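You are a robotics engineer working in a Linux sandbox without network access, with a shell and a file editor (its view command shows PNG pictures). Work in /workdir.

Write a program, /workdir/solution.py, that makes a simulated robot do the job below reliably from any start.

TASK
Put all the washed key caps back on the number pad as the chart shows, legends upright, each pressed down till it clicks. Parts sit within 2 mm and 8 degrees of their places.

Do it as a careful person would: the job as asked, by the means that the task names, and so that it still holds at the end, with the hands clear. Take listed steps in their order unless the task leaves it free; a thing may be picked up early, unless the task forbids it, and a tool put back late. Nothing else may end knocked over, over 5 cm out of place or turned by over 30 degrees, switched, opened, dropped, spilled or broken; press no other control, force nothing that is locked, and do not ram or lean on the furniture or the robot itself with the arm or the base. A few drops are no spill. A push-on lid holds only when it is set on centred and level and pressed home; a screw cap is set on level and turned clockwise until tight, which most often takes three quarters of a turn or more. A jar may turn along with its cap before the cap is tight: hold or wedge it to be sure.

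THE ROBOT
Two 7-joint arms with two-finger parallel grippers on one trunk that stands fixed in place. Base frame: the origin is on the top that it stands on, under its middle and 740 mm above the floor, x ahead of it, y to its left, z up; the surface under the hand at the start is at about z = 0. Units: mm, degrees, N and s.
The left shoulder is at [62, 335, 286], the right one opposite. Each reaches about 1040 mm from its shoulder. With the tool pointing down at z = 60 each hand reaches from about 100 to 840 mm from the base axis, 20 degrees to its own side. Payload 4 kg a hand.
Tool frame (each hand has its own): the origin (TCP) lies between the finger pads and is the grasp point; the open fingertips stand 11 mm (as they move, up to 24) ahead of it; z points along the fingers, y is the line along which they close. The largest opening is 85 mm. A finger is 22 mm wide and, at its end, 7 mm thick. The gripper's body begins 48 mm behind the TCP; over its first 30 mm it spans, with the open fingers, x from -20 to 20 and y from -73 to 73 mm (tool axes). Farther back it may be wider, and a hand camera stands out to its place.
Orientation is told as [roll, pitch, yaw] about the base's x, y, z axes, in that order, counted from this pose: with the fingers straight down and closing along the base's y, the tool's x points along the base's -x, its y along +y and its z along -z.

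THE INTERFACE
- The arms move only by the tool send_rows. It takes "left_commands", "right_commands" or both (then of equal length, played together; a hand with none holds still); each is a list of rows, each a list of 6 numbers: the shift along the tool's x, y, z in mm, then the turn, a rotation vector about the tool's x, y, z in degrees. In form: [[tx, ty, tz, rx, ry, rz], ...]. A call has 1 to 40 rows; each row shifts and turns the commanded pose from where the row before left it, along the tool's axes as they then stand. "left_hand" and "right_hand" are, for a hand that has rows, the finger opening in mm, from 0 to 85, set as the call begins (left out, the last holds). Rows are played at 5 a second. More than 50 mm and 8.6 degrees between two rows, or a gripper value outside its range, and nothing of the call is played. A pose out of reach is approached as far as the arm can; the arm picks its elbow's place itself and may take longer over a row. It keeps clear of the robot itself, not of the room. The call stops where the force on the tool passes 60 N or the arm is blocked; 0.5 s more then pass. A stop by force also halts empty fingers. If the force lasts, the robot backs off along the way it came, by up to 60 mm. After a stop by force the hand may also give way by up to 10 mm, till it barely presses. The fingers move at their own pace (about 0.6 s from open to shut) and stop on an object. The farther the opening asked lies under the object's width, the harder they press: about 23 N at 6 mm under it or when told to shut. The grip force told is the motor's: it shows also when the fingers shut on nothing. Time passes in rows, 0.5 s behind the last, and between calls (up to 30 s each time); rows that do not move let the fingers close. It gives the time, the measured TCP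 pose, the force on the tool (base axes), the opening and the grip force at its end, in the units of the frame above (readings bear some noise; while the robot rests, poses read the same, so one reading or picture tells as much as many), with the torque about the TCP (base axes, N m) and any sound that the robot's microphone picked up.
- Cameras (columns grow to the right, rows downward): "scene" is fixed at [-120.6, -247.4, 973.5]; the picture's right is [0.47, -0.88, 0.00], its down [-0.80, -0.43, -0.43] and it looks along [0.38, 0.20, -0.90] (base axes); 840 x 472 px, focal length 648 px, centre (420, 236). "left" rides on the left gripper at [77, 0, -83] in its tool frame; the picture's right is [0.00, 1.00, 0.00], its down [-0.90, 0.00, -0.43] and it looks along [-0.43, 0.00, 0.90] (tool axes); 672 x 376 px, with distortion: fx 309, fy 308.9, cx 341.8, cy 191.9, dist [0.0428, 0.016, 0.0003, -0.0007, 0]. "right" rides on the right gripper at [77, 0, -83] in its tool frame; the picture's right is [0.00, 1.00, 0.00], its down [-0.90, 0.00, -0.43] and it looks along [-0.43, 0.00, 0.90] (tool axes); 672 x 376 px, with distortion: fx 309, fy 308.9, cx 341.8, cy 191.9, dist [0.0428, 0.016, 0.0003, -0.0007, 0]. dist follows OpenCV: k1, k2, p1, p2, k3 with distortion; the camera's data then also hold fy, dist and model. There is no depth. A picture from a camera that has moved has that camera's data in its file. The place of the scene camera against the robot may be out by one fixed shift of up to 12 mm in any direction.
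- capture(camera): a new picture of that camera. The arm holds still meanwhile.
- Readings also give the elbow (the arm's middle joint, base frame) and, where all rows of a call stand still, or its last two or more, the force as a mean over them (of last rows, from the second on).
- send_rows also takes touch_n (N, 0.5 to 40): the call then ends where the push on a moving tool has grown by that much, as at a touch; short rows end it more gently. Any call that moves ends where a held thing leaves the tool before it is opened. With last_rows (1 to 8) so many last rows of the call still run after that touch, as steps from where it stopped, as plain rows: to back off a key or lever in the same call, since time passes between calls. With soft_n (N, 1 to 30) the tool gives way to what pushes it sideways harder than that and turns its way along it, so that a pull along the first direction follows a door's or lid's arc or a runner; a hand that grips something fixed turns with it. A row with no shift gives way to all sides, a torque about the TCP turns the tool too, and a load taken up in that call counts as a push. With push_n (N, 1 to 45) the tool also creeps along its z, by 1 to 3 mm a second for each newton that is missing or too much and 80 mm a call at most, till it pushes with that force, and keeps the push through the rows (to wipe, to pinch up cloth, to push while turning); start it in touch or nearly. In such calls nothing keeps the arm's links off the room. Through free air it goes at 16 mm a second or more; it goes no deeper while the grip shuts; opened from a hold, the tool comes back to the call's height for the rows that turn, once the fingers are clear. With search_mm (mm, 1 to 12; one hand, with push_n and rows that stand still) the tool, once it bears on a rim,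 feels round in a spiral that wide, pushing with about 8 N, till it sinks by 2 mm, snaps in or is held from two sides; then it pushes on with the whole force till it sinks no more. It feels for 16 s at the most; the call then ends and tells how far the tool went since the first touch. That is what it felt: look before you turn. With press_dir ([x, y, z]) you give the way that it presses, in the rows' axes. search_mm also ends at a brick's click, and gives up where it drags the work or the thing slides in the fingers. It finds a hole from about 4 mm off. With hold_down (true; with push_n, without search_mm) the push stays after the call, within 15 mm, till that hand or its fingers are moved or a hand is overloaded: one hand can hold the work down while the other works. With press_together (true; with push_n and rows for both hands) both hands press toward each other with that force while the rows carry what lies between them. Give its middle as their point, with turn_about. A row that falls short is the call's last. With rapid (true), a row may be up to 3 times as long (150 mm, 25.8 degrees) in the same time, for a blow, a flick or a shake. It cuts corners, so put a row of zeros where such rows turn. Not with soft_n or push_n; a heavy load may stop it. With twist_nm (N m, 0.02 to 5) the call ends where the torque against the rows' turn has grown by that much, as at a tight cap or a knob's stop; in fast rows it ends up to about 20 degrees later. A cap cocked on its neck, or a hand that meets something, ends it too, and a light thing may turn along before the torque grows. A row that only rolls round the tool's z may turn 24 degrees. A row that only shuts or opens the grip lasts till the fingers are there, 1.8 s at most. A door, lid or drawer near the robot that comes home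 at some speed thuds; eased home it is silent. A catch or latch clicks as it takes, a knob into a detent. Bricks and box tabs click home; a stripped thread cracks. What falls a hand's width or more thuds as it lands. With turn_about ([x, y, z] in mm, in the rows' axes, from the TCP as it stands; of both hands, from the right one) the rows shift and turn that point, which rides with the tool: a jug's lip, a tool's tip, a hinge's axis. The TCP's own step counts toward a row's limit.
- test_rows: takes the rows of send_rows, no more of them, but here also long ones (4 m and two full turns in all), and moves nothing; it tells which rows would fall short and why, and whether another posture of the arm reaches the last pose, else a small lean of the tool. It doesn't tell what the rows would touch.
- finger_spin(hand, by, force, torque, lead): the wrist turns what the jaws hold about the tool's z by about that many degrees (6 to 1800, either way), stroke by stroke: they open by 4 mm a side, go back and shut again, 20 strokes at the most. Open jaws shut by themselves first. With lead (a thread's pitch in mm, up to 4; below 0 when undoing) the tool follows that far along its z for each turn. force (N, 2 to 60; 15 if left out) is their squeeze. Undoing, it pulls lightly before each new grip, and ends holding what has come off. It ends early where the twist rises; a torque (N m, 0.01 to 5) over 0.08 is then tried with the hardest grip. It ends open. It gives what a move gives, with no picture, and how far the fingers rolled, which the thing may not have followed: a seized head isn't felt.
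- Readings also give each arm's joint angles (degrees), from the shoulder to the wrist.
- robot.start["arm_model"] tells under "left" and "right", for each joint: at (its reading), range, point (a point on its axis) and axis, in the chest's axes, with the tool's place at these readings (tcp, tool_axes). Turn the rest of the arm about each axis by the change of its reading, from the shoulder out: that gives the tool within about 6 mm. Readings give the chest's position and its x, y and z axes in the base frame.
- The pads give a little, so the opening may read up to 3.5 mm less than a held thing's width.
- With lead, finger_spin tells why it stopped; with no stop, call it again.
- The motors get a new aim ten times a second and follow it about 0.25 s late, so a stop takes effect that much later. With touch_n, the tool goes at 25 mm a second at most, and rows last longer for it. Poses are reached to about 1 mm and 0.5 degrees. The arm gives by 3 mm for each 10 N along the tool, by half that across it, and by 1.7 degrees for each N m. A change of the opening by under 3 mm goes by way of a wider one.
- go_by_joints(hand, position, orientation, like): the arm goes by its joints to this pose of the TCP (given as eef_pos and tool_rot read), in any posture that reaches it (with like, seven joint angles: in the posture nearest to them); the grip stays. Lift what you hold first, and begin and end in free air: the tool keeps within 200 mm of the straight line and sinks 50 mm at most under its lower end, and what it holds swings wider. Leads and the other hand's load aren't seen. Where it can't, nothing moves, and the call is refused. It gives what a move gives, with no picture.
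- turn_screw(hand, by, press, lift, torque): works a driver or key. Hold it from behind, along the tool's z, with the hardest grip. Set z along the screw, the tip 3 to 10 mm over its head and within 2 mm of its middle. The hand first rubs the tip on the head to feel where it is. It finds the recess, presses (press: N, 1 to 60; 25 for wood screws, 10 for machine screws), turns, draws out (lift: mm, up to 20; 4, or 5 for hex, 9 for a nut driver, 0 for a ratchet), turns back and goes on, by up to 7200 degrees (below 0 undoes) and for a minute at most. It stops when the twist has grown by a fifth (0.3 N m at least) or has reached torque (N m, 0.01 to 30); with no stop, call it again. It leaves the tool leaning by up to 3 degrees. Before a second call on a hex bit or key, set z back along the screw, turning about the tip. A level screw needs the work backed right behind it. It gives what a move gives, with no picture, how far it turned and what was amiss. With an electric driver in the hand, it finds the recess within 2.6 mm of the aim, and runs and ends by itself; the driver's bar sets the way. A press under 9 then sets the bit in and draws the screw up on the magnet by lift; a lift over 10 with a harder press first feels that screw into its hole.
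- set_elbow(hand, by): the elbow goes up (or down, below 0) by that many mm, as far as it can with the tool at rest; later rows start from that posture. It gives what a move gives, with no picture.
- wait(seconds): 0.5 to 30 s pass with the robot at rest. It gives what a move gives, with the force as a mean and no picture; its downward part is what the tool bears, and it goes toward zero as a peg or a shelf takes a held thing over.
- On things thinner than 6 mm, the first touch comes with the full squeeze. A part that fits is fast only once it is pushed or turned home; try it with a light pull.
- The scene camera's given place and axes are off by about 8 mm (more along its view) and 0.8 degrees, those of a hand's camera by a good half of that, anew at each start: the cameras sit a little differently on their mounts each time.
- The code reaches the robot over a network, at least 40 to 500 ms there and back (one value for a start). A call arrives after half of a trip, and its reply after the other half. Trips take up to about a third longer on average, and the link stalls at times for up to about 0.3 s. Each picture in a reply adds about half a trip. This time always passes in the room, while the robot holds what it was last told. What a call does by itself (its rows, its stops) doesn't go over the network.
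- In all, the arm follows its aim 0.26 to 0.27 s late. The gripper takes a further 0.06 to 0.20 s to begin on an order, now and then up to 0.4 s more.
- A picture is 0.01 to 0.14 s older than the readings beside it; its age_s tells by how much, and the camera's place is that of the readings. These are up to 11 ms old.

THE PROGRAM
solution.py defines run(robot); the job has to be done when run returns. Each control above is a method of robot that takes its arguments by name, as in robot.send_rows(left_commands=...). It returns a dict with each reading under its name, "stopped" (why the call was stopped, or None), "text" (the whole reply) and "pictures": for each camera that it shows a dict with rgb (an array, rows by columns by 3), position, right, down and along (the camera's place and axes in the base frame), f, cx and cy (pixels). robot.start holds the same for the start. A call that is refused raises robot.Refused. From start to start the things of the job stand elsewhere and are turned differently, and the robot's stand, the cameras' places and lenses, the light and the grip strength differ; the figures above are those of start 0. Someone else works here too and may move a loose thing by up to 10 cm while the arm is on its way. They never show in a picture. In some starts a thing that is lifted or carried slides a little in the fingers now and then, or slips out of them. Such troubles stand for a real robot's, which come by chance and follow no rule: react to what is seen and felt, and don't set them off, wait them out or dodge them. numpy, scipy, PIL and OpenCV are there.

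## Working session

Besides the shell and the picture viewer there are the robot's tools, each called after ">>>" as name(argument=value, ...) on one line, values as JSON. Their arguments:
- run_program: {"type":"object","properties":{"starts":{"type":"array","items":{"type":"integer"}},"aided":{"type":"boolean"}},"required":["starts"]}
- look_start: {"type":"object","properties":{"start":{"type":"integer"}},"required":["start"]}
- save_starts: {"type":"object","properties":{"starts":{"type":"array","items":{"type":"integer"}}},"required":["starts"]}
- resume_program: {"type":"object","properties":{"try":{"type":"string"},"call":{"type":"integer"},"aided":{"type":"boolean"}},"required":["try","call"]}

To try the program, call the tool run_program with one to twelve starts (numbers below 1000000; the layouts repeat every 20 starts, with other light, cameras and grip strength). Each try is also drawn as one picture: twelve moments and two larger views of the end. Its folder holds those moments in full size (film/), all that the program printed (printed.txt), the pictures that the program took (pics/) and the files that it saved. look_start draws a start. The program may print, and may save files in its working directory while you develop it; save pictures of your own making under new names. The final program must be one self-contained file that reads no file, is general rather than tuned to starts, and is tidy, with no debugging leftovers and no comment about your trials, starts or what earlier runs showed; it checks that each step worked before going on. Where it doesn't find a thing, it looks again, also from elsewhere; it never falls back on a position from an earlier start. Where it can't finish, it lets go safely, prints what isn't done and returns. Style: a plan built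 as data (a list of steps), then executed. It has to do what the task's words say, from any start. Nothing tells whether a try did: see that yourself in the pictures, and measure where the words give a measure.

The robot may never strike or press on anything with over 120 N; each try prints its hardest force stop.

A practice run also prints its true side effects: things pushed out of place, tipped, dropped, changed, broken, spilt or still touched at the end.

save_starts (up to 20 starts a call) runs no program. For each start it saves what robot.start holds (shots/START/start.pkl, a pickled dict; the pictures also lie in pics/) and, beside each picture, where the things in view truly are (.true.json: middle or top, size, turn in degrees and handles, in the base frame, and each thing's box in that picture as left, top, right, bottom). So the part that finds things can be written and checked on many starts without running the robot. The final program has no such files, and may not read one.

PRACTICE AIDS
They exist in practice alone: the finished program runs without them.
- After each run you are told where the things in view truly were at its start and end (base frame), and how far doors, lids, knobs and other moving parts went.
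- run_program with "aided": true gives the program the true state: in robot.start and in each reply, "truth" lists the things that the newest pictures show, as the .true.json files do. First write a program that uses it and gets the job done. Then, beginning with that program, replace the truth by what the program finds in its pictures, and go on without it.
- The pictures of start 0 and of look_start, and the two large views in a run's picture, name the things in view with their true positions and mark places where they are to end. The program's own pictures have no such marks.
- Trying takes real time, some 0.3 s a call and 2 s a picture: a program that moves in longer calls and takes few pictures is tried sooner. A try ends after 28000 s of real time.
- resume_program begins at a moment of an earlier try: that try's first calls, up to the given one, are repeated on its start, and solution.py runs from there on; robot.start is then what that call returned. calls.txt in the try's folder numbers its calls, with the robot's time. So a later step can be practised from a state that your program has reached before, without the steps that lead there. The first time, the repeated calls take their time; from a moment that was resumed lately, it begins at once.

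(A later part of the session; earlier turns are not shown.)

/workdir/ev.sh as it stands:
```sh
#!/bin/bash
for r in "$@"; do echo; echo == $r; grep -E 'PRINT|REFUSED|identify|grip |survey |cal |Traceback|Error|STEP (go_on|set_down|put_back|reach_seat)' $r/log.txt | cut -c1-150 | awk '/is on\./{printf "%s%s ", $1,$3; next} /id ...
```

>>> run_program(starts=[120,121,123,125,130,131,133,134,136,137,138,139])

```text
start 120: the program ran to its end; ended at 2420 s after 891 calls; force stops 0; side effects: none; picture: runs/024_start120/film.png
truly, at the start (base frame, mm): lock key cap middle [105.0, 36.0, 9.0], turned 56.0 degrees; slash key cap middle [110.0, -136.0, 9.0], turned -129.0 degrees; back key cap middle [221.0, -13.0, 14.0], turned -24.0 degrees; seven key cap middle [404.0, -17.0, 9.0], turned 42.0 degrees; eight key cap middle [145.0, 41.0, 9.0], turned 7.0 degrees; nine key cap middle [137.0, -31.0, 9.0], turned -173.0 degrees; minus key cap middle [450.0, 84.0, 9.0], turned 89.0 degrees; four key cap middle [164.0, 6.0, 9.0], turned 3.0 degrees; five key cap middle [179.0, -136.0, 9.0], turned -144.0 degrees; six key cap middle [487.0, 106.0, 9.0], turned 156.0 degrees; one key cap middle [405.0, -220.0, 9.0], turned -105.0 degrees; two key cap middle [186.0, -276.0, 9.0], turned 20.0 degrees; three key cap middle [195.0, -81.0, 9.0], turned -169.0 degrees; zero key cap middle [409.0, -161.0, 9.0], turned 13.0 degrees; point key cap middle [164.0, 145.0, 9.0], turned -134.0 degrees; key chart middle [555.0, -190.0, 133.0], turned -94.0 degrees
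truly, at the end (base frame, mm): lock key cap middle [337.0, -83.0, 17.0], turned -89.0 degrees; slash key cap middle [337.0, -102.0, 17.0], turned -89.0 degrees; star key cap middle [337.0, -121.0, 17.0], turned -89.0 degrees; back key cap middle [338.0, -141.0, 17.0], turned -89.0 degrees; seven key cap middle [318.0, -84.0, 17.0], turned -89.0 degrees; eight key cap middle [318.0, -103.0, 17.0], turned -89.0 degrees; nine key cap middle [318.0, -122.0, 17.0], turned -87.0 degrees; minus key cap middle [319.0, -141.0, 17.0], turned -89.0 degrees; four key cap middle [299.0, -84.0, 17.0], turned -89.0 degrees; five key cap middle [299.0, -103.0, 17.0], turned -89.0 degrees; six key cap middle [299.0, -122.0, 17.0], turned -88.0 degrees; plus key cap middle [300.0, -141.0, 17.0], turned -88.0 degrees; one key cap middle [280.0, -84.0, 17.0], turned -89.0 degrees; two key cap middle [280.0, -104.0, 17.0], turned -89.0 degrees; three key cap middle [280.0, -123.0, 17.0], turned -89.0 degrees; enter key cap middle [271.0, -142.0, 17.0], turned -88.0 degrees
Trouble in the step insert: the right arm stopped on its way (stopped (right hand): the held thing left the tool; the commanded pose is now the measured one).
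These seats don't look right: /
Trouble in the step insert: the right arm stopped on its way (stopped (right hand): the held thing left the tool; the commanded pose is now the measured one).
Trouble in the step insert: the right arm stopped on its way (stopped (right hand): the held thing left the tool; the commanded pose is now the measured one).
Trouble in the step insert: the right arm stopped on its way (stopped (right hand): the held thing left the tool; the commanded pose is now the measured one).
Trouble in the step insert: the left arm stopped on its way (stopped (left hand): the held thing left the tool; the commanded pose is now the measured one).
These seats don't look right: 0, 2, 3
All caps are on the pad.

start 121: the program ran to its end; ended at 2857 s after 975 calls; force stops 0; side effects: none; picture: runs/024_start121/film.png
truly, at the start (base frame, mm): lock key cap middle [182.0, -16.0, 9.0], turned -29.0 degrees; slash key cap middle [143.0, -63.0, 9.0], turned 51.0 degrees; star key cap middle [207.0, -61.0, 9.0], turned -169.0 degrees; back key cap middle [388.0, 247.0, 9.0], turned -11.0 degrees; seven key cap middle [129.0, 43.0, 9.0], turned 167.0 degrees; eight key cap middle [406.0, 189.0, 9.0], turned 53.0 degrees; nine key cap middle [188.0, 151.0, 9.0], turned 122.0 degrees; minus key cap middle [325.0, 275.0, 9.0], turned 92.0 degrees; four key cap middle [197.0, 43.0, 9.0], turned 88.0 degrees; five key cap middle [393.0, -195.0, 9.0], turned -99.0 degrees; six key cap middle [393.0, 47.0, 9.0], turned -59.0 degrees; plus key cap middle [337.0, -297.0, 9.0], turned -71.0 degrees; one key cap middle [287.0, -294.0, 9.0], turned -45.0 degrees; two key cap middle [402.0, -68.0, 9.0], turned -39.0 degrees; three key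 cap middle [404.0, -268.0, 9.0], turned -120.0 degrees; enter key cap middle [156.0, -126.0, 9.0], turned 119.0 degrees
truly, at the end (base frame, mm): lock key cap middle [340.0, 21.0, 17.0], turned -89.0 degrees; slash key cap middle [340.0, 2.0, 17.0], turned -89.0 degrees; star key cap middle [340.0, -17.0, 17.0], turned -89.0 degrees; back key cap middle [341.0, -36.0, 17.0], turned -89.0 degrees; seven key cap middle [321.0, 20.0, 17.0], turned -89.0 degrees; eight key cap middle [321.0, 1.0, 17.0], turned -89.0 degrees; nine key cap middle [321.0, -18.0, 17.0], turned -90.0 degrees; minus key cap middle [322.0, -37.0, 17.0], turned -89.0 degrees; four key cap middle [302.0, 20.0, 17.0], turned -88.0 degrees; five key cap middle [302.0, 1.0, 17.0], turned -89.0 degrees; six key cap middle [302.0, -18.0, 17.0], turned -89.0 degrees; plus key cap middle [302.0, -37.0, 17.0], turned -89.0 degrees; one key cap middle [283.0, 20.0, 17.0], turned -89.0 degrees; two key cap middle [283.0, 1.0, 17.0], turned -91.0 degrees; three key cap middle [283.0, -18.0, 17.0], turned -89.0 degrees; enter key cap middle [274.0, -37.0, 17.0], turned -90.0 degrees
Trouble in the step pick: the cap isn't where it was.
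Trouble in the step pick: the cap slipped out of the fingers.
Trying another view: the right arm stopped on its way (stopped (right hand): the held thing left the tool; the commanded pose is now the measured one).
Trouble in the step insert: the right arm stopped on its way (stopped (right hand): the held thing left the tool; the commanded pose is now the measured one).
All caps are on the pad.

start 123: the program ran to its end; ended at 2874 s after 1062 calls; force stops 0; side effects: none; picture: runs/024_start123/film.png
truly, at the start (base frame, mm): lock key cap middle [107.0, -41.0, 9.0], turned -153.0 degrees; slash key cap middle [143.0, -241.0, 9.0], turned 126.0 degrees; star key cap middle [431.0, -347.0, 9.0], turned -50.0 degrees; back key cap middle [179.0, -34.0, 9.0], turned -133.0 degrees; seven key cap middle [115.0, -191.0, 9.0], turned 116.0 degrees; eight key cap middle [397.0, 63.0, 9.0], turned 118.0 degrees; nine key cap middle [390.0, -275.0, 9.0], turned 114.0 degrees; minus key cap middle [139.0, -117.0, 9.0], turned 136.0 degrees; four key cap middle [345.0, 221.0, 9.0], turned -171.0 degrees; five key cap middle [225.0, -350.0, 9.0], turned -54.0 degrees; six key cap middle [299.0, 195.0, 9.0], turned 113.0 degrees; plus key cap middle [399.0, -219.0, 9.0], turned 97.0 degrees; one key cap middle [285.0, -349.0, 9.0], turned -130.0 degrees; two key cap middle [147.0, 21.0, 9.0], turned -4.0 degrees; three key cap middle [407.0, -164.0, 9.0], turned -126.0 degrees; enter key cap middle [396.0, -65.0, 9.0], turned 173.0 degrees
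truly, at the end (base frame, mm): lock key cap middle [339.0, -32.0, 17.0], turned -89.0 degrees; slash key cap middle [339.0, -51.0, 17.0], turned -89.0 degrees; star key cap middle [339.0, -70.0, 17.0], turned -89.0 degrees; back key cap middle [339.0, -89.0, 17.0], turned -89.0 degrees; seven key cap middle [320.0, -32.0, 17.0], turned -89.0 degrees; eight key cap middle [320.0, -51.0, 17.0], turned -90.0 degrees; nine key cap middle [320.0, -70.0, 17.0], turned -90.0 degrees; minus key cap middle [320.0, -89.0, 17.0], turned -89.0 degrees; four key cap middle [301.0, -32.0, 17.0], turned -89.0 degrees; five key cap middle [301.0, -51.0, 17.0], turned -89.0 degrees; six key cap middle [301.0, -70.0, 17.0], turned -90.0 degrees; plus key cap middle [301.0, -89.0, 17.0], turned -90.0 degrees; one key cap middle [282.0, -32.0, 17.0], turned -90.0 degrees; two key cap middle [282.0, -51.0, 17.0], turned -90.0 degrees; three key cap middle [282.0, -70.0, 17.0], turned -90.0 degrees; enter key cap middle [272.0, -89.0, 17.0], turned -89.0 degrees
Trouble in the step insert: the left arm stopped on its way (stopped (left hand): the held thing left the tool; the commanded pose is now the measured one).
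Trouble in the step insert: the left arm stopped on its way (stopped (left hand): the held thing left the tool; the commanded pose is now the measured one).
Trouble in the step insert: the right arm stopped on its way (stopped (right hand): the held thing left the tool; the commanded pose is now the measured one).
Trouble in the step insert: the cap slipped out of the fingers.
All caps are on the pad.

start 125: the program ran to its end; ended at 2052 s after 810 calls; force stops 0; side effects: none; picture: runs/024_start125/film.png
truly, at the start (base frame, mm): lock key cap middle [221.0, 166.0, 9.0], turned 31.0 degrees; slash key cap middle [204.0, -402.0, 9.0], turned 107.0 degrees; star key cap middle [305.0, -179.0, 9.0], turned 140.0 degrees; back key cap middle [420.0, 52.0, 9.0], turned -34.0 degrees; seven key cap middle [418.0, 0.0, 9.0], turned -152.0 degrees; eight key cap middle [173.0, -242.0, 9.0], turned -123.0 degrees; nine key cap middle [116.0, -152.0, 9.0], turned -116.0 degrees; minus key cap middle [184.0, -198.0, 9.0], turned -171.0 degrees; four key cap middle [199.0, -62.0, 9.0], turned -176.0 degrees; five key cap middle [410.0, -386.0, 9.0], turned 137.0 degrees; six key cap middle [140.0, -12.0, 9.0], turned -172.0 degrees; plus key cap middle [254.0, -396.0, 9.0], turned -45.0 degrees; one key cap middle [251.0, -179.0, 9.0], turned 178.0 degrees; two key cap middle [165.0, 102.0, 9.0], turned 167.0 degrees; three key cap middle [393.0, -126.0, 9.0], turned 91.0 degrees; enter key cap middle [159.0, -299.0, 9.0], turned -42.0 degrees
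truly, at the end (base frame, mm): lock key cap middle [339.0, -81.0, 17.0], turned -87.0 degrees; slash key cap middle [340.0, -100.0, 17.0], turned -87.0 degrees; star key cap middle [341.0, -119.0, 17.0], turned -88.0 degrees; back key cap middle [341.0, -138.0, 17.0], turned -87.0 degrees; seven key cap middle [320.0, -82.0, 17.0], turned -87.0 degrees; eight key cap middle [321.0, -101.0, 17.0], turned -87.0 degrees; nine key cap middle [321.0, -120.0, 17.0], turned -87.0 degrees; minus key cap middle [322.0, -139.0, 17.0], turned -87.0 degrees; four key cap middle [301.0, -83.0, 17.0], turned -87.0 degrees; five key cap middle [302.0, -102.0, 17.0], turned -87.0 degrees; six key cap middle [302.0, -121.0, 17.0], turned -87.0 degrees; plus key cap middle [303.0, -140.0, 17.0], turned -87.0 degrees; one key cap middle [282.0, -84.0, 17.0], turned -88.0 degrees; two key cap middle [283.0, -103.0, 17.0], turned -88.0 degrees; three key cap middle [283.0, -122.0, 17.0], turned -88.0 degrees; enter key cap middle [275.0, -141.0, 17.0], turned -87.0 degrees
Trouble in the step pick: the fingers didn't close on the cap.
Trouble in the step insert: the cap sits badly in the fingers.
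Trouble in the step insert: the right arm stopped on its way (stopped (right hand): the held thing left the tool; the commanded pose is now the measured one).
Trouble in the step insert: the right arm stopped on its way (stopped (right hand): the held thing left the tool; the commanded pose is now the measured one).
Trouble in the step pick: the fingers didn't close on the cap.
All caps are on the pad.

start 130: the program ran to its end; ended at 3226 s after 1088 calls; force stops 0; side effects: none; picture: runs/024_start130/film.png
truly, at the start (base frame, mm): lock key cap middle [193.0, 157.0, 9.0], turned 67.0 degrees; slash key cap middle [91.0, -227.0, 9.0], turned 73.0 degrees; star key cap middle [211.0, -103.0, 9.0], turned 146.0 degrees; back key cap middle [341.0, 215.0, 9.0], turned 70.0 degrees; seven key cap middle [388.0, -347.0, 9.0], turned -104.0 degrees; eight key cap middle [242.0, 211.0, 9.0], turned 30.0 degrees; nine key cap middle [182.0, 30.0, 9.0], turned -77.0 degrees; minus key cap middle [409.0, 97.0, 9.0], turned -40.0 degrees; four key cap middle [161.0, -59.0, 9.0], turned -147.0 degrees; five key cap middle [167.0, -213.0, 9.0], turned 170.0 degrees; six key cap middle [493.0, 172.0, 9.0], turned -171.0 degrees; plus key cap middle [411.0, -175.0, 9.0], turned 171.0 degrees; one key cap middle [314.0, -331.0, 9.0], turned -80.0 degrees; two key cap middle [269.0, -4.0, 9.0], turned 80.0 degrees; three key cap middle [404.0, -298.0, 9.0], turned 86.0 degrees; enter key cap middle [111.0, -58.0, 9.0], turned -31.0 degrees
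truly, at the end (base frame, mm): lock key cap middle [338.0, -32.0, 17.0], turned -90.0 degrees; slash key cap middle [338.0, -52.0, 17.0], turned -91.0 degrees; star key cap middle [338.0, -71.0, 17.0], turned -90.0 degrees; back key cap middle [338.0, -90.0, 17.0], turned -89.0 degrees; seven key cap middle [319.0, -32.0, 17.0], turned -90.0 degrees; eight key cap middle [319.0, -51.0, 17.0], turned -90.0 degrees; nine key cap middle [319.0, -71.0, 17.0], turned -90.0 degrees; minus key cap middle [319.0, -90.0, 17.0], turned -90.0 degrees; four key cap middle [300.0, -32.0, 17.0], turned -90.0 degrees; five key cap middle [300.0, -51.0, 17.0], turned -90.0 degrees; six key cap middle [300.0, -70.0, 17.0], turned -90.0 degrees; plus key cap middle [300.0, -89.0, 17.0], turned -90.0 degrees; one key cap middle [281.0, -32.0, 17.0], turned -90.0 degrees; two key cap middle [281.0, -51.0, 17.0], turned -90.0 degrees; three key cap middle [281.0, -70.0, 17.0], turned -90.0 degrees; enter key cap middle [271.0, -89.0, 17.0], turned -90.0 degrees
Trouble in the step insert: the left arm stopped on its way (stopped (left hand): the held thing left the tool; the commanded pose is now the measured one).
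Trouble in the step pick: the fingers met something on their way down.
Trouble in the step insert: the right arm stopped on its way (stopped (right hand): the held thing left the tool; the commanded pose is now the measured one).
These seats don't look right: *
These seats don't look right: /
Trouble in the step insert: something lies over the seat.
Trouble in the step insert: something lies over the seat.
Trouble in the step insert: something lies over the seat.
These seats don't look right: /
Trouble in the step insert: something lies over the seat.
Trouble in the step insert: the right arm stopped on its way (stopped (right hand): the held thing left the tool; the commanded pose is now the measured one).
Trouble in the step insert: something lies over the seat.
These seats don't look right: /
All caps are on the pad.

start 131: the program ran to its end; ended at 1418 s after 511 calls; force stops 0; side effects: none; picture: runs/024_start131/film.png
truly, at the start (base frame, mm): lock key cap middle [426.0, 234.0, 9.0], turned -90.0 degrees; slash key cap middle [394.0, -299.0, 9.0], turned 111.0 degrees; star key cap middle [403.0, 53.0, 9.0], turned 179.0 degrees; back key cap middle [393.0, 108.0, 9.0], turned -159.0 degrees; seven key cap middle [72.0, -186.0, 9.0], turned 149.0 degrees; eight key cap middle [163.0, 230.0, 9.0], turned 91.0 degrees; nine key cap middle [70.0, -43.0, 9.0], turned 138.0 degrees; minus key cap middle [210.0, -49.0, 9.0], turned -31.0 degrees; four key cap middle [168.0, -59.0, 9.0], turned -148.0 degrees; five key cap middle [196.0, 24.0, 9.0], turned 0.0 degrees; six key cap middle [160.0, 180.0, 9.0], turned -82.0 degrees; plus key cap middle [418.0, -257.0, 9.0], turned 57.0 degrees; one key cap middle [297.0, -80.0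, 9.0], turned -16.0 degrees; two key cap middle [320.0, 268.0, 9.0], turned -54.0 degrees; three key cap middle [253.0, -300.0, 9.0], turned 126.0 degrees; enter key cap middle [401.0, -46.0, 9.0], turned 60.0 degrees
truly, at the end (base frame, mm): lock key cap middle [341.0, 19.0, 17.0], turned -92.0 degrees; slash key cap middle [340.0, 0.0, 17.0], turned -91.0 degrees; star key cap middle [340.0, -19.0, 17.0], turned -92.0 degrees; back key cap middle [339.0, -38.0, 17.0], turned -91.0 degrees; seven key cap middle [322.0, 19.0, 17.0], turned -92.0 degrees; eight key cap middle [321.0, 0.0, 17.0], turned -92.0 degrees; nine key cap middle [321.0, -19.0, 17.0], turned -92.0 degrees; minus key cap middle [320.0, -38.0, 17.0], turned -92.0 degrees; four key cap middle [303.0, 20.0, 17.0], turned -92.0 degrees; five key cap middle [302.0, 1.0, 17.0], turned -92.0 degrees; six key cap middle [302.0, -18.0, 17.0], turned -91.0 degrees; plus key cap middle [301.0, -37.0, 17.0], turned -91.0 degrees; one key cap middle [284.0, 21.0, 17.0], turned -92.0 degrees; two key cap middle [283.0, 2.0, 17.0], turned -92.0 degrees; three key cap middle [283.0, -17.0, 17.0], turned -92.0 degrees; enter key cap middle [273.0, -36.0, 17.0], turned -91.0 degrees
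All caps are on the pad.

start 133: the program ran to its end; ended at 1358 s after 551 calls; force stops 0; side effects: none; picture: runs/024_start133/film.png
truly, at the start (base frame, mm): lock key cap middle [99.0, 104.0, 9.0], turned -2.0 degrees; slash key cap middle [212.0, -82.0, 9.0], turned -113.0 degrees; star key cap middle [321.0, -333.0, 9.0], turned 25.0 degrees; back key cap middle [199.0, 205.0, 9.0], turned -15.0 degrees; seven key cap middle [395.0, -61.0, 9.0], turned -22.0 degrees; eight key cap middle [110.0, 170.0, 9.0], turned 62.0 degrees; nine key cap middle [163.0, -154.0, 9.0], turned -30.0 degrees; minus key cap middle [157.0, 20.0, 9.0], turned -171.0 degrees; four key cap middle [155.0, -24.0, 9.0], turned -49.0 degrees; five key cap middle [329.0, -82.0, 9.0], turned 21.0 degrees; six key cap middle [142.0, 228.0, 9.0], turned -23.0 degrees; plus key cap middle [400.0, -11.0, 9.0], turned -2.0 degrees; one key cap middle [347.0, -274.0, 9.0], turned 140.0 degrees; two key cap middle [394.0, 157.0, 9.0], turned 126.0 degrees; three key cap middle [110.0, 14.0, 9.0], turned 100.0 degrees; enter key cap middle [82.0, -125.0, 9.0], turned -30.0 degrees
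truly, at the end (base frame, mm): lock key cap middle [338.0, 20.0, 17.0], turned -90.0 degrees; slash key cap middle [338.0, 1.0, 17.0], turned -90.0 degrees; star key cap middle [338.0, -18.0, 17.0], turned -90.0 degrees; back key cap middle [338.0, -37.0, 17.0], turned -90.0 degrees; seven key cap middle [319.0, 20.0, 17.0], turned -90.0 degrees; eight key cap middle [319.0, 1.0, 17.0], turned -90.0 degrees; nine key cap middle [319.0, -18.0, 17.0], turned -90.0 degrees; minus key cap middle [318.0, -37.0, 17.0], turned -91.0 degrees; four key cap middle [300.0, 21.0, 17.0], turned -90.0 degrees; five key cap middle [300.0, 1.0, 17.0], turned -91.0 degrees; six key cap middle [300.0, -18.0, 17.0], turned -90.0 degrees; plus key cap middle [299.0, -37.0, 17.0], turned -91.0 degrees; one key cap middle [281.0, 21.0, 17.0], turned -90.0 degrees; two key cap middle [281.0, 2.0, 17.0], turned -90.0 degrees; three key cap middle [280.0, -17.0, 17.0], turned -90.0 degrees; enter key cap middle [271.0, -37.0, 17.0], turned -90.0 degrees
All caps are on the pad.

start 134: the program ran to its end; ended at 1318 s after 496 calls; force stops 0; side effects: none; picture: runs/024_start134/film.png
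truly, at the start (base frame, mm): lock key cap middle [210.0, -14.0, 9.0], turned 84.0 degrees; slash key cap middle [225.0, -332.0, 9.0], turned 163.0 degrees; star key cap middle [197.0, 87.0, 9.0], turned 177.0 degrees; back key cap middle [403.0, 161.0, 9.0], turned 98.0 degrees; seven key cap middle [165.0, 33.0, 9.0], turned 89.0 degrees; eight key cap middle [121.0, 234.0, 9.0], turned 142.0 degrees; nine key cap middle [171.0, 140.0, 9.0], turned -161.0 degrees; minus key cap middle [394.0, 28.0, 9.0], turned 99.0 degrees; four key cap middle [94.0, 97.0, 9.0], turned 173.0 degrees; five key cap middle [322.0, -324.0, 9.0], turned 78.0 degrees; six key cap middle [333.0, 71.0, 14.0], turned 59.0 degrees; plus key cap middle [131.0, -115.0, 9.0], turned -88.0 degrees; one key cap middle [404.0, -205.0, 9.0], turned 90.0 degrees; two key cap middle [338.0, 270.0, 9.0], turned -4.0 degrees; three key cap middle [117.0, -163.0, 9.0], turned -161.0 degrees; enter key cap middle [164.0, -75.0, 9.0], turned -74.0 degrees
truly, at the end (base frame, mm): lock key cap middle [339.0, 19.0, 17.0], turned -90.0 degrees; slash key cap middle [339.0, 0.0, 17.0], turned -90.0 degrees; star key cap middle [339.0, -19.0, 17.0], turned -89.0 degrees; back key cap middle [339.0, -38.0, 17.0], turned -90.0 degrees; seven key cap middle [320.0, 19.0, 17.0], turned -89.0 degrees; eight key cap middle [320.0, 0.0, 17.0], turned -90.0 degrees; nine key cap middle [320.0, -19.0, 17.0], turned -89.0 degrees; minus key cap middle [320.0, -38.0, 17.0], turned -89.0 degrees; four key cap middle [301.0, 19.0, 17.0], turned -90.0 degrees; five key cap middle [301.0, 0.0, 17.0], turned -90.0 degrees; six key cap middle [301.0, -19.0, 17.0], turned -93.0 degrees; plus key cap middle [301.0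, -38.0, 17.0], turned -90.0 degrees; one key cap middle [282.0, 19.0, 17.0], turned -90.0 degrees; two key cap middle [282.0, 0.0, 17.0], turned -91.0 degrees; three key cap middle [282.0, -19.0, 17.0], turned -91.0 degrees; enter key cap middle [272.0, -38.0, 17.0], turned -89.0 degrees
All caps are on the pad.

start 136: the program ran to its end; ended at 1598 s after 601 calls; force stops 0; side effects: none; picture: runs/024_start136/film.png
truly, at the start (base frame, mm): lock key cap middle [396.0, 21.0, 9.0], turned 163.0 degrees; slash key cap middle [271.0, -288.0, 9.0], turned 62.0 degrees; star key cap middle [383.0, -308.0, 9.0], turned -80.0 degrees; back key cap middle [307.0, 270.0, 9.0], turned -154.0 degrees; seven key cap middle [429.0, -155.0, 9.0], turned -5.0 degrees; eight key cap middle [187.0, -44.0, 9.0], turned -38.0 degrees; nine key cap middle [415.0, -64.0, 9.0], turned 24.0 degrees; minus key cap middle [450.0, 179.0, 9.0], turned 165.0 degrees; four key cap middle [183.0, 200.0, 9.0], turned -20.0 degrees; five key cap middle [377.0, -349.0, 9.0], turned 6.0 degrees; six key cap middle [170.0, 260.0, 9.0], turned 27.0 degrees; plus key cap middle [113.0, 14.0, 9.0], turned 23.0 degrees; one key cap middle [200.0, -87.0, 9.0], turned -3.0 degrees; two key cap middle [417.0, 100.0, 9.0], turned -99.0 degrees; three key cap middle [135.0, -66.0, 9.0], turned 13.0 degrees; enter key cap middle [217.0, -178.0, 10.0], turned -104.0 degrees
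truly, at the end (base frame, mm): lock key cap middle [340.0, 20.0, 17.0], turned -90.0 degrees; slash key cap middle [340.0, 1.0, 17.0], turned -90.0 degrees; star key cap middle [340.0, -18.0, 17.0], turned -90.0 degrees; back key cap middle [340.0, -37.0, 17.0], turned -90.0 degrees; seven key cap middle [321.0, 20.0, 17.0], turned -90.0 degrees; eight key cap middle [321.0, 1.0, 17.0], turned -90.0 degrees; nine key cap middle [321.0, -18.0, 17.0], turned -90.0 degrees; minus key cap middle [321.0, -37.0, 17.0], turned -90.0 degrees; four key cap middle [302.0, 20.0, 17.0], turned -93.0 degrees; five key cap middle [302.0, 1.0, 17.0], turned -90.0 degrees; six key cap middle [302.0, -18.0, 17.0], turned -91.0 degrees; plus key cap middle [302.0, -37.0, 17.0], turned -87.0 degrees; one key cap middle [283.0, 20.0, 17.0], turned -90.0 degrees; two key cap middle [283.0, 1.0, 17.0], turned -91.0 degrees; three key cap middle [283.0, -18.0, 17.0], turned -90.0 degrees; enter key cap middle [273.0, -37.0, 17.0], turned -90.0 degrees
All caps are on the pad.

start 137: the program ran to its end; ended at 1766 s after 677 calls; force stops 0; side effects: none; picture: runs/024_start137/film.png
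truly, at the start (base frame, mm): lock key cap middle [114.0, 28.0, 9.0], turned 154.0 degrees; slash key cap middle [217.0, -139.0, 9.0], turned -53.0 degrees; star key cap middle [283.0, -412.0, 9.0], turned -150.0 degrees; back key cap middle [433.0, 63.0, 9.0], turned -140.0 degrees; seven key cap middle [417.0, -139.0, 9.0], turned -11.0 degrees; eight key cap middle [147.0, -59.0, 9.0], turned -60.0 degrees; nine key cap middle [150.0, -394.0, 9.0], turned 117.0 degrees; minus key cap middle [147.0, -102.0, 9.0], turned -134.0 degrees; four key cap middle [143.0, 114.0, 9.0], turned 7.0 degrees; five key cap middle [397.0, -90.0, 9.0], turned -64.0 degrees; six key cap middle [170.0, 24.0, 9.0], turned -8.0 degrees; plus key cap middle [225.0, -430.0, 9.0], turned -176.0 degrees; one key cap middle [187.0, -64.0, 9.0], turned -153.0 degrees; two key cap middle [433.0, 137.0, 9.0], turned 43.0 degrees; three key cap middle [372.0, -306.0, 14.0], turned 137.0 degrees; enter key cap middle [93.0, -237.0, 9.0], turned 131.0 degrees
truly, at the end (base frame, mm): lock key cap middle [338.0, -82.0, 17.0], turned -90.0 degrees; slash key cap middle [338.0, -101.0, 17.0], turned -89.0 degrees; star key cap middle [338.0, -120.0, 17.0], turned -90.0 degrees; back key cap middle [338.0, -139.0, 17.0], turned -90.0 degrees; seven key cap middle [319.0, -82.0, 17.0], turned -90.0 degrees; eight key cap middle [319.0, -101.0, 17.0], turned -89.0 degrees; nine key cap middle [319.0, -120.0, 17.0], turned -89.0 degrees; minus key cap middle [319.0, -139.0, 17.0], turned -91.0 degrees; four key cap middle [300.0, -82.0, 17.0], turned -90.0 degrees; five key cap middle [300.0, -101.0, 17.0], turned -90.0 degrees; six key cap middle [300.0, -120.0, 17.0], turned -90.0 degrees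; plus key cap middle [300.0, -139.0, 17.0], turned -89.0 degrees; one key cap middle [281.0, -82.0, 17.0], turned -90.0 degrees; two key cap middle [281.0, -101.0, 17.0], turned -90.0 degrees; three key cap middle [281.0, -120.0, 17.0], turned -90.0 degrees; enter key cap middle [271.0, -139.0, 17.0], turned -90.0 degrees
All caps are on the pad.

start 138: the program ran to its end; ended at 1387 s after 496 calls; force stops 0; side effects: none; picture: runs/024_start138/film.png
truly, at the start (base frame, mm): lock key cap middle [155.0, 63.0, 9.0], turned -153.0 degrees; slash key cap middle [409.0, -230.0, 9.0], turned 84.0 degrees; star key cap middle [236.0, -325.0, 9.0], turned 76.0 degrees; back key cap middle [199.0, 158.0, 9.0], turned 78.0 degrees; seven key cap middle [130.0, -83.0, 9.0], turned 130.0 degrees; eight key cap middle [201.0, -38.0, 9.0], turned -96.0 degrees; nine key cap middle [239.0, -288.0, 9.0], turned -171.0 degrees; minus key cap middle [417.0, -26.0, 9.0], turned -19.0 degrees; four key cap middle [204.0, 37.0, 9.0], turned 78.0 degrees; five key cap middle [399.0, -136.0, 9.0], turned 57.0 degrees; six key cap middle [288.0, 268.0, 9.0], turned 104.0 degrees; plus key cap middle [131.0, -157.0, 9.0], turned -101.0 degrees; one key cap middle [403.0, 23.0, 9.0], turned -137.0 degrees; two key cap middle [104.0, 25.0, 9.0], turned -8.0 degrees; three key cap middle [296.0, -338.0, 9.0], turned 39.0 degrees; enter key cap middle [142.0, -30.0, 9.0], turned -51.0 degrees
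truly, at the end (base frame, mm): lock key cap middle [339.0, 19.0, 17.0], turned -89.0 degrees; slash key cap middle [339.0, 0.0, 17.0], turned -90.0 degrees; star key cap middle [339.0, -19.0, 17.0], turned -90.0 degrees; back key cap middle [339.0, -38.0, 17.0], turned -90.0 degrees; seven key cap middle [320.0, 19.0, 17.0], turned -89.0 degrees; eight key cap middle [320.0, 0.0, 17.0], turned -90.0 degrees; nine key cap middle [320.0, -19.0, 17.0], turned -90.0 degrees; minus key cap middle [320.0, -38.0, 17.0], turned -89.0 degrees; four key cap middle [301.0, 19.0, 17.0], turned -89.0 degrees; five key cap middle [301.0, -1.0, 17.0], turned -89.0 degrees; six key cap middle [301.0, -20.0, 17.0], turned -90.0 degrees; plus key cap middle [301.0, -39.0, 17.0], turned -89.0 degrees; one key cap middle [282.0, 18.0, 17.0], turned -89.0 degrees; two key cap middle [282.0, -1.0, 17.0], turned -89.0 degrees; three key cap middle [282.0, -20.0, 17.0], turned -89.0 degrees; enter key cap middle [273.0, -39.0, 17.0], turned -89.0 degrees
All caps are on the pad.

start 139: the program ran to its end; ended at 1689 s after 615 calls; force stops 0; side effects: none; picture: runs/024_start139/film.png
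truly, at the start (base frame, mm): lock key cap middle [410.0, -296.0, 9.0], turned 94.0 degrees; slash key cap middle [185.0, 4.0, 9.0], turned -23.0 degrees; star key cap middle [401.0, -142.0, 9.0], turned 167.0 degrees; back key cap middle [416.0, 94.0, 9.0], turned 58.0 degrees; seven key cap middle [273.0, -450.0, 9.0], turned -175.0 degrees; eight key cap middle [211.0, -137.0, 9.0], turned 172.0 degrees; nine key cap middle [417.0, -198.0, 9.0], turned -12.0 degrees; minus key cap middle [159.0, 103.0, 9.0], turned 149.0 degrees; four key cap middle [310.0, 116.0, 9.0], turned -97.0 degrees; five key cap middle [390.0, -280.0, 9.0], turned 107.0 degrees; six key cap middle [392.0, -35.0, 9.0], turned 109.0 degrees; plus key cap middle [301.0, -222.0, 9.0], turned 17.0 degrees; one key cap middle [316.0, -454.0, 9.0], turned -138.0 degrees; two key cap middle [356.0, 112.0, 9.0], turned 140.0 degrees; three key cap middle [128.0, -410.0, 9.0], turned 56.0 degrees; enter key cap middle [145.0, -275.0, 9.0], turned -172.0 degrees
truly, at the end (base frame, mm): lock key cap middle [336.0, -130.0, 17.0], turned -89.0 degrees; slash key cap middle [337.0, -149.0, 17.0], turned -89.0 degrees; star key cap middle [337.0, -168.0, 17.0], turned -89.0 degrees; back key cap middle [338.0, -187.0, 17.0], turned -89.0 degrees; seven key cap middle [317.0, -131.0, 17.0], turned -89.0 degrees; eight key cap middle [318.0, -150.0, 17.0], turned -89.0 degrees; nine key cap middle [318.0, -169.0, 17.0], turned -89.0 degrees; minus key cap middle [319.0, -188.0, 17.0], turned -89.0 degrees; four key cap middle [298.0, -131.0, 17.0], turned -89.0 degrees; five key cap middle [299.0, -150.0, 17.0], turned -89.0 degrees; six key cap middle [299.0, -169.0, 17.0], turned -89.0 degrees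; plus key cap middle [299.0, -188.0, 17.0], turned -88.0 degrees; one key cap middle [279.0, -131.0, 17.0], turned -89.0 degrees; two key cap middle [280.0, -150.0, 17.0], turned -89.0 degrees; three key cap middle [280.0, -169.0, 17.0], turned -89.0 degrees; enter key cap middle [271.0, -189.0, 17.0], turned -89.0 degrees
Trouble in the step pick: the fingers didn't close on the cap.
Trouble in the step insert: the cap sits badly in the fingers.
All caps are on the pad.
```

```bash
cd /workdir; ./ev.sh runs/024_start130 runs/024_start125 runs/024_start139 runs/024_start120; grep -c Traceback runs/024_*/log.txt
```

```text
== runs/024_start130
[372] STEP survey #54
[459]  survey 2 20 [(342, 222, 1.0), (238, 214, 1.0), (496, 172, 1.0), (184, 156, 1.0), (144, 152, 1.0), (146, 122, 1.0), (406, 102, 1.0), (182, 32, 1
[498]Back (slant 23) [589]8 (slant 20) [697] PRINT Trouble in the step insert: the left arm stopped on its way (stopped (left hand): the held thing left the tool; the commanded pose is now 
x[756]Num [788]0 (slant 22) [851]- [881]9 [902]  identify 4 None square [269.2  -4.6   8.8] tilt 96.8 m 0.28 sh 0.66 st 0.54 sc 13.6 3.7s
(slant 1) (slant 7) (slant 8) [1007]2 [1048]Del [1083]Enter [1113]4 [1126] PRINT Trouble in the step pick: the fingers met something on their way down.
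[1147] PRINT Trouble in the step insert: the right arm stopped on its way (stopped (right hand): the held thing left the tool; the commanded pose is n
[1153] PRINT These seats don't look right: *
x[1179] PRINT These seats don't look right: /
xx[1219]  identify 4 None square [ 218.2 -126.2    9. ] tilt 180.0 m 0.00 sh 0.71 st 0.52 sc 21.6 1.6s
(slant 23) [1233]   REFUSED go_by_joints it found no way there; nothing moved
(slant 37) [1305]6 [1336]+ [1367]5 (slant 38) [1432] PRINT Trouble in the step insert: something lies over the seat.
[1463] PRINT Trouble in the step insert: something lies over the seat.
[1493] PRINT Trouble in the step insert: something lies over the seat.
[1505] PRINT These seats don't look right: /
x[1550] PRINT Trouble in the step insert: something lies over the seat.
[1598]3 [1613] PRINT Trouble in the step insert: the right arm stopped on its way (stopped (right hand): the held thing left the tool; the commanded pose is n
x[1655]7 x[1685] PRINT Trouble in the step insert: something lies over the seat.
[1698] PRINT These seats don't look right: /
x[1729] STEP survey #819
[1789]  survey 2 16 [(368, -56, 1.0), (336, -216, 1.0), (56, -460, 0.75), (134, -462, 0.71), (338, 270, 0.62), (166, -502, 0.67), (438, 128, 0.75), (4
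(slant 29) (slant 30) [1886]* (slant 14) (slant 15) [1967]1 xxxxxxxxxx[2211]/ [2218] STEP set_down #1086
[2222] PRINT All caps are on the pad.

== runs/024_start125
[389] STEP survey #55
[494]  survey 2 21 [(224, 168, 0.88), (166, 100, 1.0), (418, 56, 1.0), (420, 4, 1.0), (194, 0, 1.0), (140, -10, 1.0), (200, -62, 1.0), (196, -116, 1.0
(slant 22) [528] PRINT Trouble in the step pick: the fingers didn't close on the cap.
x[567]2 [601]Back [628]7 [660]Del [690]6 [721]4 [742] PRINT Trouble in the step insert: the cap sits badly in the fingers.
(slant 22) (slant 7) [854]0 [873] PRINT Trouble in the step insert: the right arm stopped on its way (stopped (right hand): the held thing left the tool; the commanded pose is no
x[914]9 [943]1 [972]* [1002]- [1040]8 (slant 37) [1105]Enter [1128] PRINT Trouble in the step insert: the right arm stopped on its way (stopped (right hand): the held thing left the tool; the commanded pose is n
x(slant 23) [1203]+ (slant 38) [1268]/ [1274] STEP survey #583
[1322]  survey 2 20 [(294, -516, 1.0), (414, -150, 1.0), (306, -16, 1.0), (56, -508, 0.75), (134, -510, 0.67), (474, 194, 0.58), (316, 196, 0.83), (17
x(slant 37) [1387] PRINT Trouble in the step pick: the fingers didn't close on the cap.
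[1417]5 (slant 44) [1471]3 xxx(slant 20) (slant 23) [1611]Num [1617] STEP set_down #809
[1620] PRINT All caps are on the pad.

== runs/024_start139
[378] STEP survey #54
[452]  survey 2 22 [(308, 118, 1.0), (356, 108, 1.0), (162, 100, 1.0), (412, 90, 1.0), (184, 10, 1.0), (390, -40, 1.0), (212, -136, 1.0), (402, -146, 
[484]4 [528]2 [572]- [611]Back [639]/ [674]6 [708]8 [744]* [777]9 [821]0 [854]Del (slant 14) [912]   REFUSED go_by_joints it found no way there; nothing moved
[933]+ (slant 37) [1000]Enter [1019] PRINT Trouble in the step pick: the fingers didn't close on the cap.
[1057]Num (slant 1) [1120] PRINT Trouble in the step insert: the cap sits badly in the fingers.
[1157]5 (slant 38) [1224]3 (slant 15) [1289]7 [1317]1 [1324] STEP set_down #613
[1326] PRINT All caps are on the pad.

== runs/024_start120
[366] STEP survey #54
[461]  survey 2 23 [(164, 150, 1.0), (492, 104, 1.0), (442, 74, 1.0), (142, 42, 1.0), (106, 42, 1.0), (162, 6, 1.0), (222, -12, 1.0), (400, -16, 1.0),
[504]Del [532] PRINT Trouble in the step insert: the right arm stopped on its way (stopped (right hand): the held thing left the tool; the commanded pose is no
[539] PRINT These seats don't look right: /
[559]  identify 4 None square [342.  -97.7  24.6] tilt 176.3 m 0.00 sh 0.75 st 0.49 sc 21.0 5.0s
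(slant 44) (slant 37) [648]6 x[704]- [737]8 [760] PRINT Trouble in the step insert: the right arm stopped on its way (stopped (right hand): the held thing left the tool; the commanded pose is no
x[805]4 x[872]7 [890] PRINT Trouble in the step insert: the right arm stopped on its way (stopped (right hand): the held thing left the tool; the commanded pose is no
x[924] PRINT Trouble in the step insert: the right arm stopped on its way (stopped (right hand): the held thing left the tool; the commanded pose is no
x[966]/ [991]5 [1017] PRINT Trouble in the step insert: the left arm stopped on its way (stopped (left hand): the held thing left the tool; the commanded pose is now
[1024] PRINT These seats don't look right: 0, 2, 3
(slant 29) (slant 30) [1110]0 x[1152]1 [1197]2 [1234]+ [1269]Enter (slant 15) [1331]* [1338] STEP survey #611
[1396]  survey 2 22 [(218, -128, 1.0), (288, -56, 1.0), (206, -10, 1.0), (54, -512, 0.71), (114, 40, 1.0), (134, -512, 0.71), (326, 224, 0.62), (470, 
[1411]  identify 4 None square [ 216.5 -127.9    9. ] tilt 180.0 m 0.00 sh 0.79 st 0.56 sc 22.0 1.8s
(slant 23) [1423]   REFUSED go_by_joints it found no way there; nothing moved
(slant 37) [1488]3 (slant 0) (slant 23) [1567]Num (slant 7) (slant 23) [1648]Back [1664]  identify 4 None square [  43.6 -521.9   10.2] tilt 175.4 m 0.00 sh 0.54 st 0.13 sc 11.0 4.2s
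[1683]  identify 4 None square [112.   41.7   9. ] tilt 180.0 m 0.00 sh 0.71 st 0.55 sc 18.9 2.3s
(slant 23) [1693]   REFUSED go_by_joints it found no way there; nothing moved
(slant 22) [1771]9 [1777] STEP set_down #888
[1782] PRINT All caps are on the pad.
runs/024_start120/log.txt:0
runs/024_start121/log.txt:0
runs/024_start123/log.txt:0
runs/024_start125/log.txt:0
runs/024_start130/log.txt:0
runs/024_start131/log.txt:0
runs/024_start133/log.txt:0
runs/024_start134/log.txt:0
runs/024_start136/log.txt:0
runs/024_start137/log.txt:0
runs/024_start138/log.txt:0
runs/024_start139/log.txt:0
```

```bash
cd /workdir && awk -F'[][]' '$2>=1126 && $2<=1225' runs/024_start130/log.txt | grep -vE "go_b|keys" | cut -c1-220 | head -60; echo ....; awk -F'[][]' '$2>=1400 && $2<=1550' runs/024_start130/log.txt | grep -vE "go_b|keys|send" | cut -c1-200 | head -70
```

```text
[1126]   #433 send r 16 ch_n=3 t=1309.8 1.7s [ 210.2 -103.9   41.7] [   0.2   -0.2 -125.7] F [-0.1 -0.7  0.9] gap 25.2 TOUCH  
[1126]  lower 3.48 miss [-0.03 -0.05]
[1126] PRINT Trouble in the step pick: the fingers met something on their way down.
[1126] STEP examine #433 (array([ 210., -104.,    9.]), '*')
[1126]   #434 send r 1  t=1311.0 0.6s [ 209.8 -103.2   74.3] [   0.1    0.  -125.7] F [-0.1  0.5  0.5] gap 25.2   
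[1128]   #436 send r 3 hand=85 t=1314.5 0.6s [ 200.9 -111.4   68.5] [   0.1   -0.1 -134.8] F [ 0.2  0.5 -0.6] gap 85.2   
[1132]  identify 2 * square [ 210.1 -104.     9. ] tilt 0.0 m 0.94 sh 0.73 st 0.00 sc 25.0 0.6s
[1136]  grip right straight lean 0 hold [ 3.   0.  28.7] open 25.0 hover 50 cost -4.6 neighbours [None] 0.2s
[1136] STEP pick #439 (array([ 210., -104.,    9.]), '*')
[1138]   #440 send r 3 hand=25 t=1329.2 1.8s [211.4 -92.4  68. ] [-0.2  0.  89.9] F [0.3 0.5 0. ] gap 24.8   
[1140]   seen * square [ 210.6 -104.2    9. ] tilt 0.0 m 0.95 sh 0.77 st 0.00 sc 24.7
[1140]  again [ 0.5 -0.2 -0.   0.  -0.   1. ]
[1142]   #443 send r 16 ch_n=3 t=1338.1 1.7s [ 208.4 -102.7   39. ] [  0.   -0.1 144.5] F [ 0.7  0.8 -0.1] gap 24.8   
[1142]   #444 send r 1 ch_n=3 t=1339.2 0.4s [ 208.6 -102.8   37.8] [  0.   -0.1 144.5] F [ 0.6  0.5 -0.2] gap 24.8   
[1142]  lower -0.42 miss [ 0.45 -0.33]
[1143]   #445 send r 3 hand=0 t=1341.0 0.8s [ 208.6 -102.8   37.9] [ -0.1  -0.1 144.5] F [0.3 0.1 0.9] gap 16.1   
[1144]   #446 send r 2  t=1342.3 0.7s [ 207.8 -102.4   88. ] [ -0.1  -0.1 144.5] F [0.1 0.8 0.2] gap 16.1   
[1144] STEP insert #446 (array([ 210., -104.,    9.]), '*')
[1147] PRINT Trouble in the step insert: the right arm stopped on its way (stopped (right hand): the held thing left the tool; the commanded pose is now the measured one).
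[1147] STEP check_pad #447
[1148]   #449 send r 3 hand=85 t=1351.1 0.8s [294.3 -62.8  96.2] [   0.1   -0.1 -135. ] F [ 0.3  0.3 -1. ] gap 85.1   
[1149]  track True [ 0.3 -0.  -0.1 -0.   0.  -0.2] 18/18 [] 0.3s
[1153]  track True [-0.  -0.4  0.   0.  -0.  -0. ] 18/18 [] 0.2s
[1153] PRINT These seats don't look right: *
[1153] STEP examine #452 (array([337., -71.,  23.]), None)
[1172]  identify 4 None square [335.  -72.1  24.4] tilt 180.0 m 0.00 sh 0.47 st 0.17 sc 8.1 4.4s
[1172] STEP check_pad #460 True
[1175]  track True [ 0.1  0.3  0.  -0.   0.   0. ] 18/18 [] 0.3s
[1179]  track True [ 0.  -0.2 -0.   0.   0.  -0. ] 18/18 [] 0.4s
[1179] PRINT These seats don't look right: /
[1179] STEP examine #464 (array([337., -51.,  23.]), None)
[1197]  identify 4 None square [335.2 -50.3  24.4] tilt 180.0 m 0.00 sh 0.44 st 0.25 sc 6.2 3.8s
[1197] STEP examine #472 (array([ 210., -104.,    9.]), '*')
[1204]  identify 2 None square [ 220.7 -116.9    8.2] tilt 52.7 m 0.30 sh 0.26 st 0.04 sc -5.5 0.7s
[1204] STEP examine #476 (array([ 218., -126.,    8.]), None)
[1219]  identify 4 None square [ 218.2 -126.2    9. ] tilt 180.0 m 0.00 sh 0.71 st 0.52 sc 21.6 1.6s
[1224]  grip right SLANT lean 23 hold [ 13.3   0.  -18.4] open 25.0 hover 50 cost 15.1 neighbours [] 2.8s
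[1224] STEP pick #485 (array([ 218., -126.,    9.]), None)
....
[1402]  lower 5.18 miss [-0.36  0.25]
[1403] STEP examine #599 (array([ 270., -242.,   23.]), '/')
[1409]  identify 2 / square [ 268.6 -241.6   22. ] tilt 0.0 m 0.97 sh 0.79 st 0.37 sc 29.5 0.8s
[1410]  grip left straight lean 0 hold [ 0.   0.  28.7] open 25.0 hover 50 cost -6.8 neighbours [] 0.3s
[1410] STEP pick #604 (array([ 269., -242.,   22.]), '/')
[1419]   seen / square [ 268.6 -240.6   22. ] tilt 0.1 m 0.98 sh 0.87 st 0.00 sc 29.3
[1419]  again [0.  1.  0.  0.1 0.1 0.1]
[1420]  lower 0.1 miss [-0.15  0.3 ]
[1422] STEP insert #612 (array([ 269., -242.,   22.]), '/')
[1429]   seen / square [337.  -49.1  47.9] tilt 1.7 m 0.94 sh 0.74 st 0.24 sc 18.4
[1429]  inhand [ 1.3 -0.5  0.  -0.1  1.8 -0. ] held [ 1.5 -0.5 28.9] 0.5s
[1429]  track True [ 0.2 -0.3  0.  -0.  -0.   0. ] 10/10 [] 0.3s
[1431]  lower 14.21 miss [ 0.31 -0.05]
[1432] PRINT Trouble in the step insert: something lies over the seat.
[1432] STEP lay #616 (array([ 269., -242.,   22.]), '/')
[1436]  lower 4.14 miss [-0.47 -0.08]
[1437] STEP check_pad #620
[1441]  track True [-0.1  0.4  0.1  0.  -0.  -0. ] 18/18 [] 0.3s
[1444]  track True [-0.3 -0.2 -0.1  0.   0.  -0. ] 18/18 [] 0.3s
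[1444] STEP examine #625 (array([276.,  74.,  22.]), '/')
[1451]  identify 2 / square [275.9  73.2  22. ] tilt 0.0 m 0.96 sh 0.89 st 0.00 sc 33.7 0.8s
[1451]  grip left straight lean 0 hold [ 0.   0.  28.7] open 25.0 hover 50 cost -7.6 neighbours [] 0.3s
[1451] STEP pick #629 (array([276.,  73.,  22.]), '/')
[1454]   seen / square [275.5  73.2  22. ] tilt 0.1 m 0.99 sh 0.90 st 0.00 sc 30.5
[1454]  again [-0.4 -0.   0.  -0.  -0.  -0. ]
[1455]  lower -0.2 miss [-0.26  0.11]
[1457] STEP insert #635 (array([276.,  73.,  22.]), '/')
[1460]   seen / square [337.7 -50.4  46.4] tilt 1.0 m 0.94 sh 0.96 st 0.00 sc 20.9
[1460]  inhand [-0.9 -0.3 -0.  -0.1  1.   0. ] held [-1.1 -0.3 28.9] 0.5s
[1460]  track True [ 0.2 -0.1 -0.   0.  -0.   0.1] 17/17 [] 0.3s
[1462]  lower 8.24 miss [-0.16 -0.87]
[1463] PRINT Trouble in the step insert: something lies over the seat.
[1463] STEP lay #639 (array([276.,  73.,  22.]), '/')
[1467]  lower 4.04 miss [-0.03  0.16]
[1468] STEP check_pad #643
[1471]  track True [-0.2  0.6  0.1  0.  -0.  -0. ] 18/18 [] 0.3s
[1475]  track True [-0.  -0.2  0.  -0.   0.  -0. ] 18/18 [] 0.3s
[1475] STEP examine #648 (array([ 272., -198.,   22.]), '/')
[1481]  identify 2 / square [ 271.5 -197.1   22. ] tilt 0.0 m 0.97 sh 0.88 st 0.00 sc 33.6 0.8s
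[1482]  grip left straight lean 0 hold [ 0.   0.  28.7] open 25.0 hover 50 cost -7.6 neighbours [] 0.3s
[1482] STEP pick #652 (array([ 271., -197.,   22.]), '/')
[1484]   seen / square [ 270.9 -197.    22. ] tilt 0.1 m 0.99 sh 0.89 st 0.00 sc 30.0
[1484]  again [-0.6  0.1  0.  -0.   0.1  0.3]
[1486]  lower 0.2 miss [-0.31  0.01]
[1488] STEP insert #658 (array([ 271., -197.,   22.]), '/')
[1490]   seen / square [337.5 -49.4  47.5] tilt 2.5 m 0.94 sh 0.93 st 0.25 sc 21.3
[1490]  inhand [ 0.1  0.  -0.  -0.   2.5 -0.1] held [-0.2  0.  29.1] 0.5s
[1490]  track True [ 0.1 -0.4 -0.  -0.  -0.   0. ] 17/17 [] 0.3s
[1492]  lower 13.43 miss [-0.24  0.41]
[1493] PRINT Trouble in the step insert: something lies over the seat.
[1493] STEP lay #662 (array([ 271., -197.,   22.]), '/')
[1497]  lower 3.94 miss [-0.48 -0.9 ]
[1498] STEP check_pad #666
[1501]  track True [-0.1  0.2 -0.   0.  -0.  -0. ] 18/18 [] 0.3s
[1505]  track True [ 0.1  0.1 -0.1 -0.   0.   0. ] 18/18 [] 0.3s
[1505] PRINT These seats don't look right: /
[1505] STEP examine #671 (array([337., -50.,  23.]), None)
[1525]  identify 4 None square [334.9 -48.7  24.4] tilt 180.0 m 0.00 sh 0.49 st 0.31 sc 8.7 3.9s
[1525] STEP check_pad #680 True
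[1527]  track True [-0.1 -0.1  0.1  0.   0.   0. ] 18/18 [] 0.3s
[1531]  track True [ 0.  -0.1 -0.1  0.  -0.   0. ] 18/18 [] 0.3s
[1531] STEP examine #684 (array([275.,  73.,  22.]), '/')
[1537]  identify 2 / square [276.5  73.7  22. ] tilt 0.0 m 0.97 sh 0.91 st 0.00 sc 32.7 0.8s
[1537]  grip left straight lean 0 hold [ 0.   0.  28.7] open 25.0 hover 50 cost -7.6 neighbours [] 0.3s
[1537] STEP pick #688 (array([277.,  74.,  22.]), '/')
[1541]   seen / square [276.2  73.5  22. ] tilt 0.0 m 0.99 sh 0.91 st 0.00 sc 30.6
[1541]  again [-0.3 -0.2  0.   0.   0.   0.1]
[1542]  lower 0.3 miss [-0.3   0.32]
[1544] STEP insert #694 (array([277.,  74.,  22.]), '/')
[1547]   seen / square [337.3 -50.   47.1] tilt 1.3 m 0.95 sh 0.87 st 0.00 sc 19.5
```

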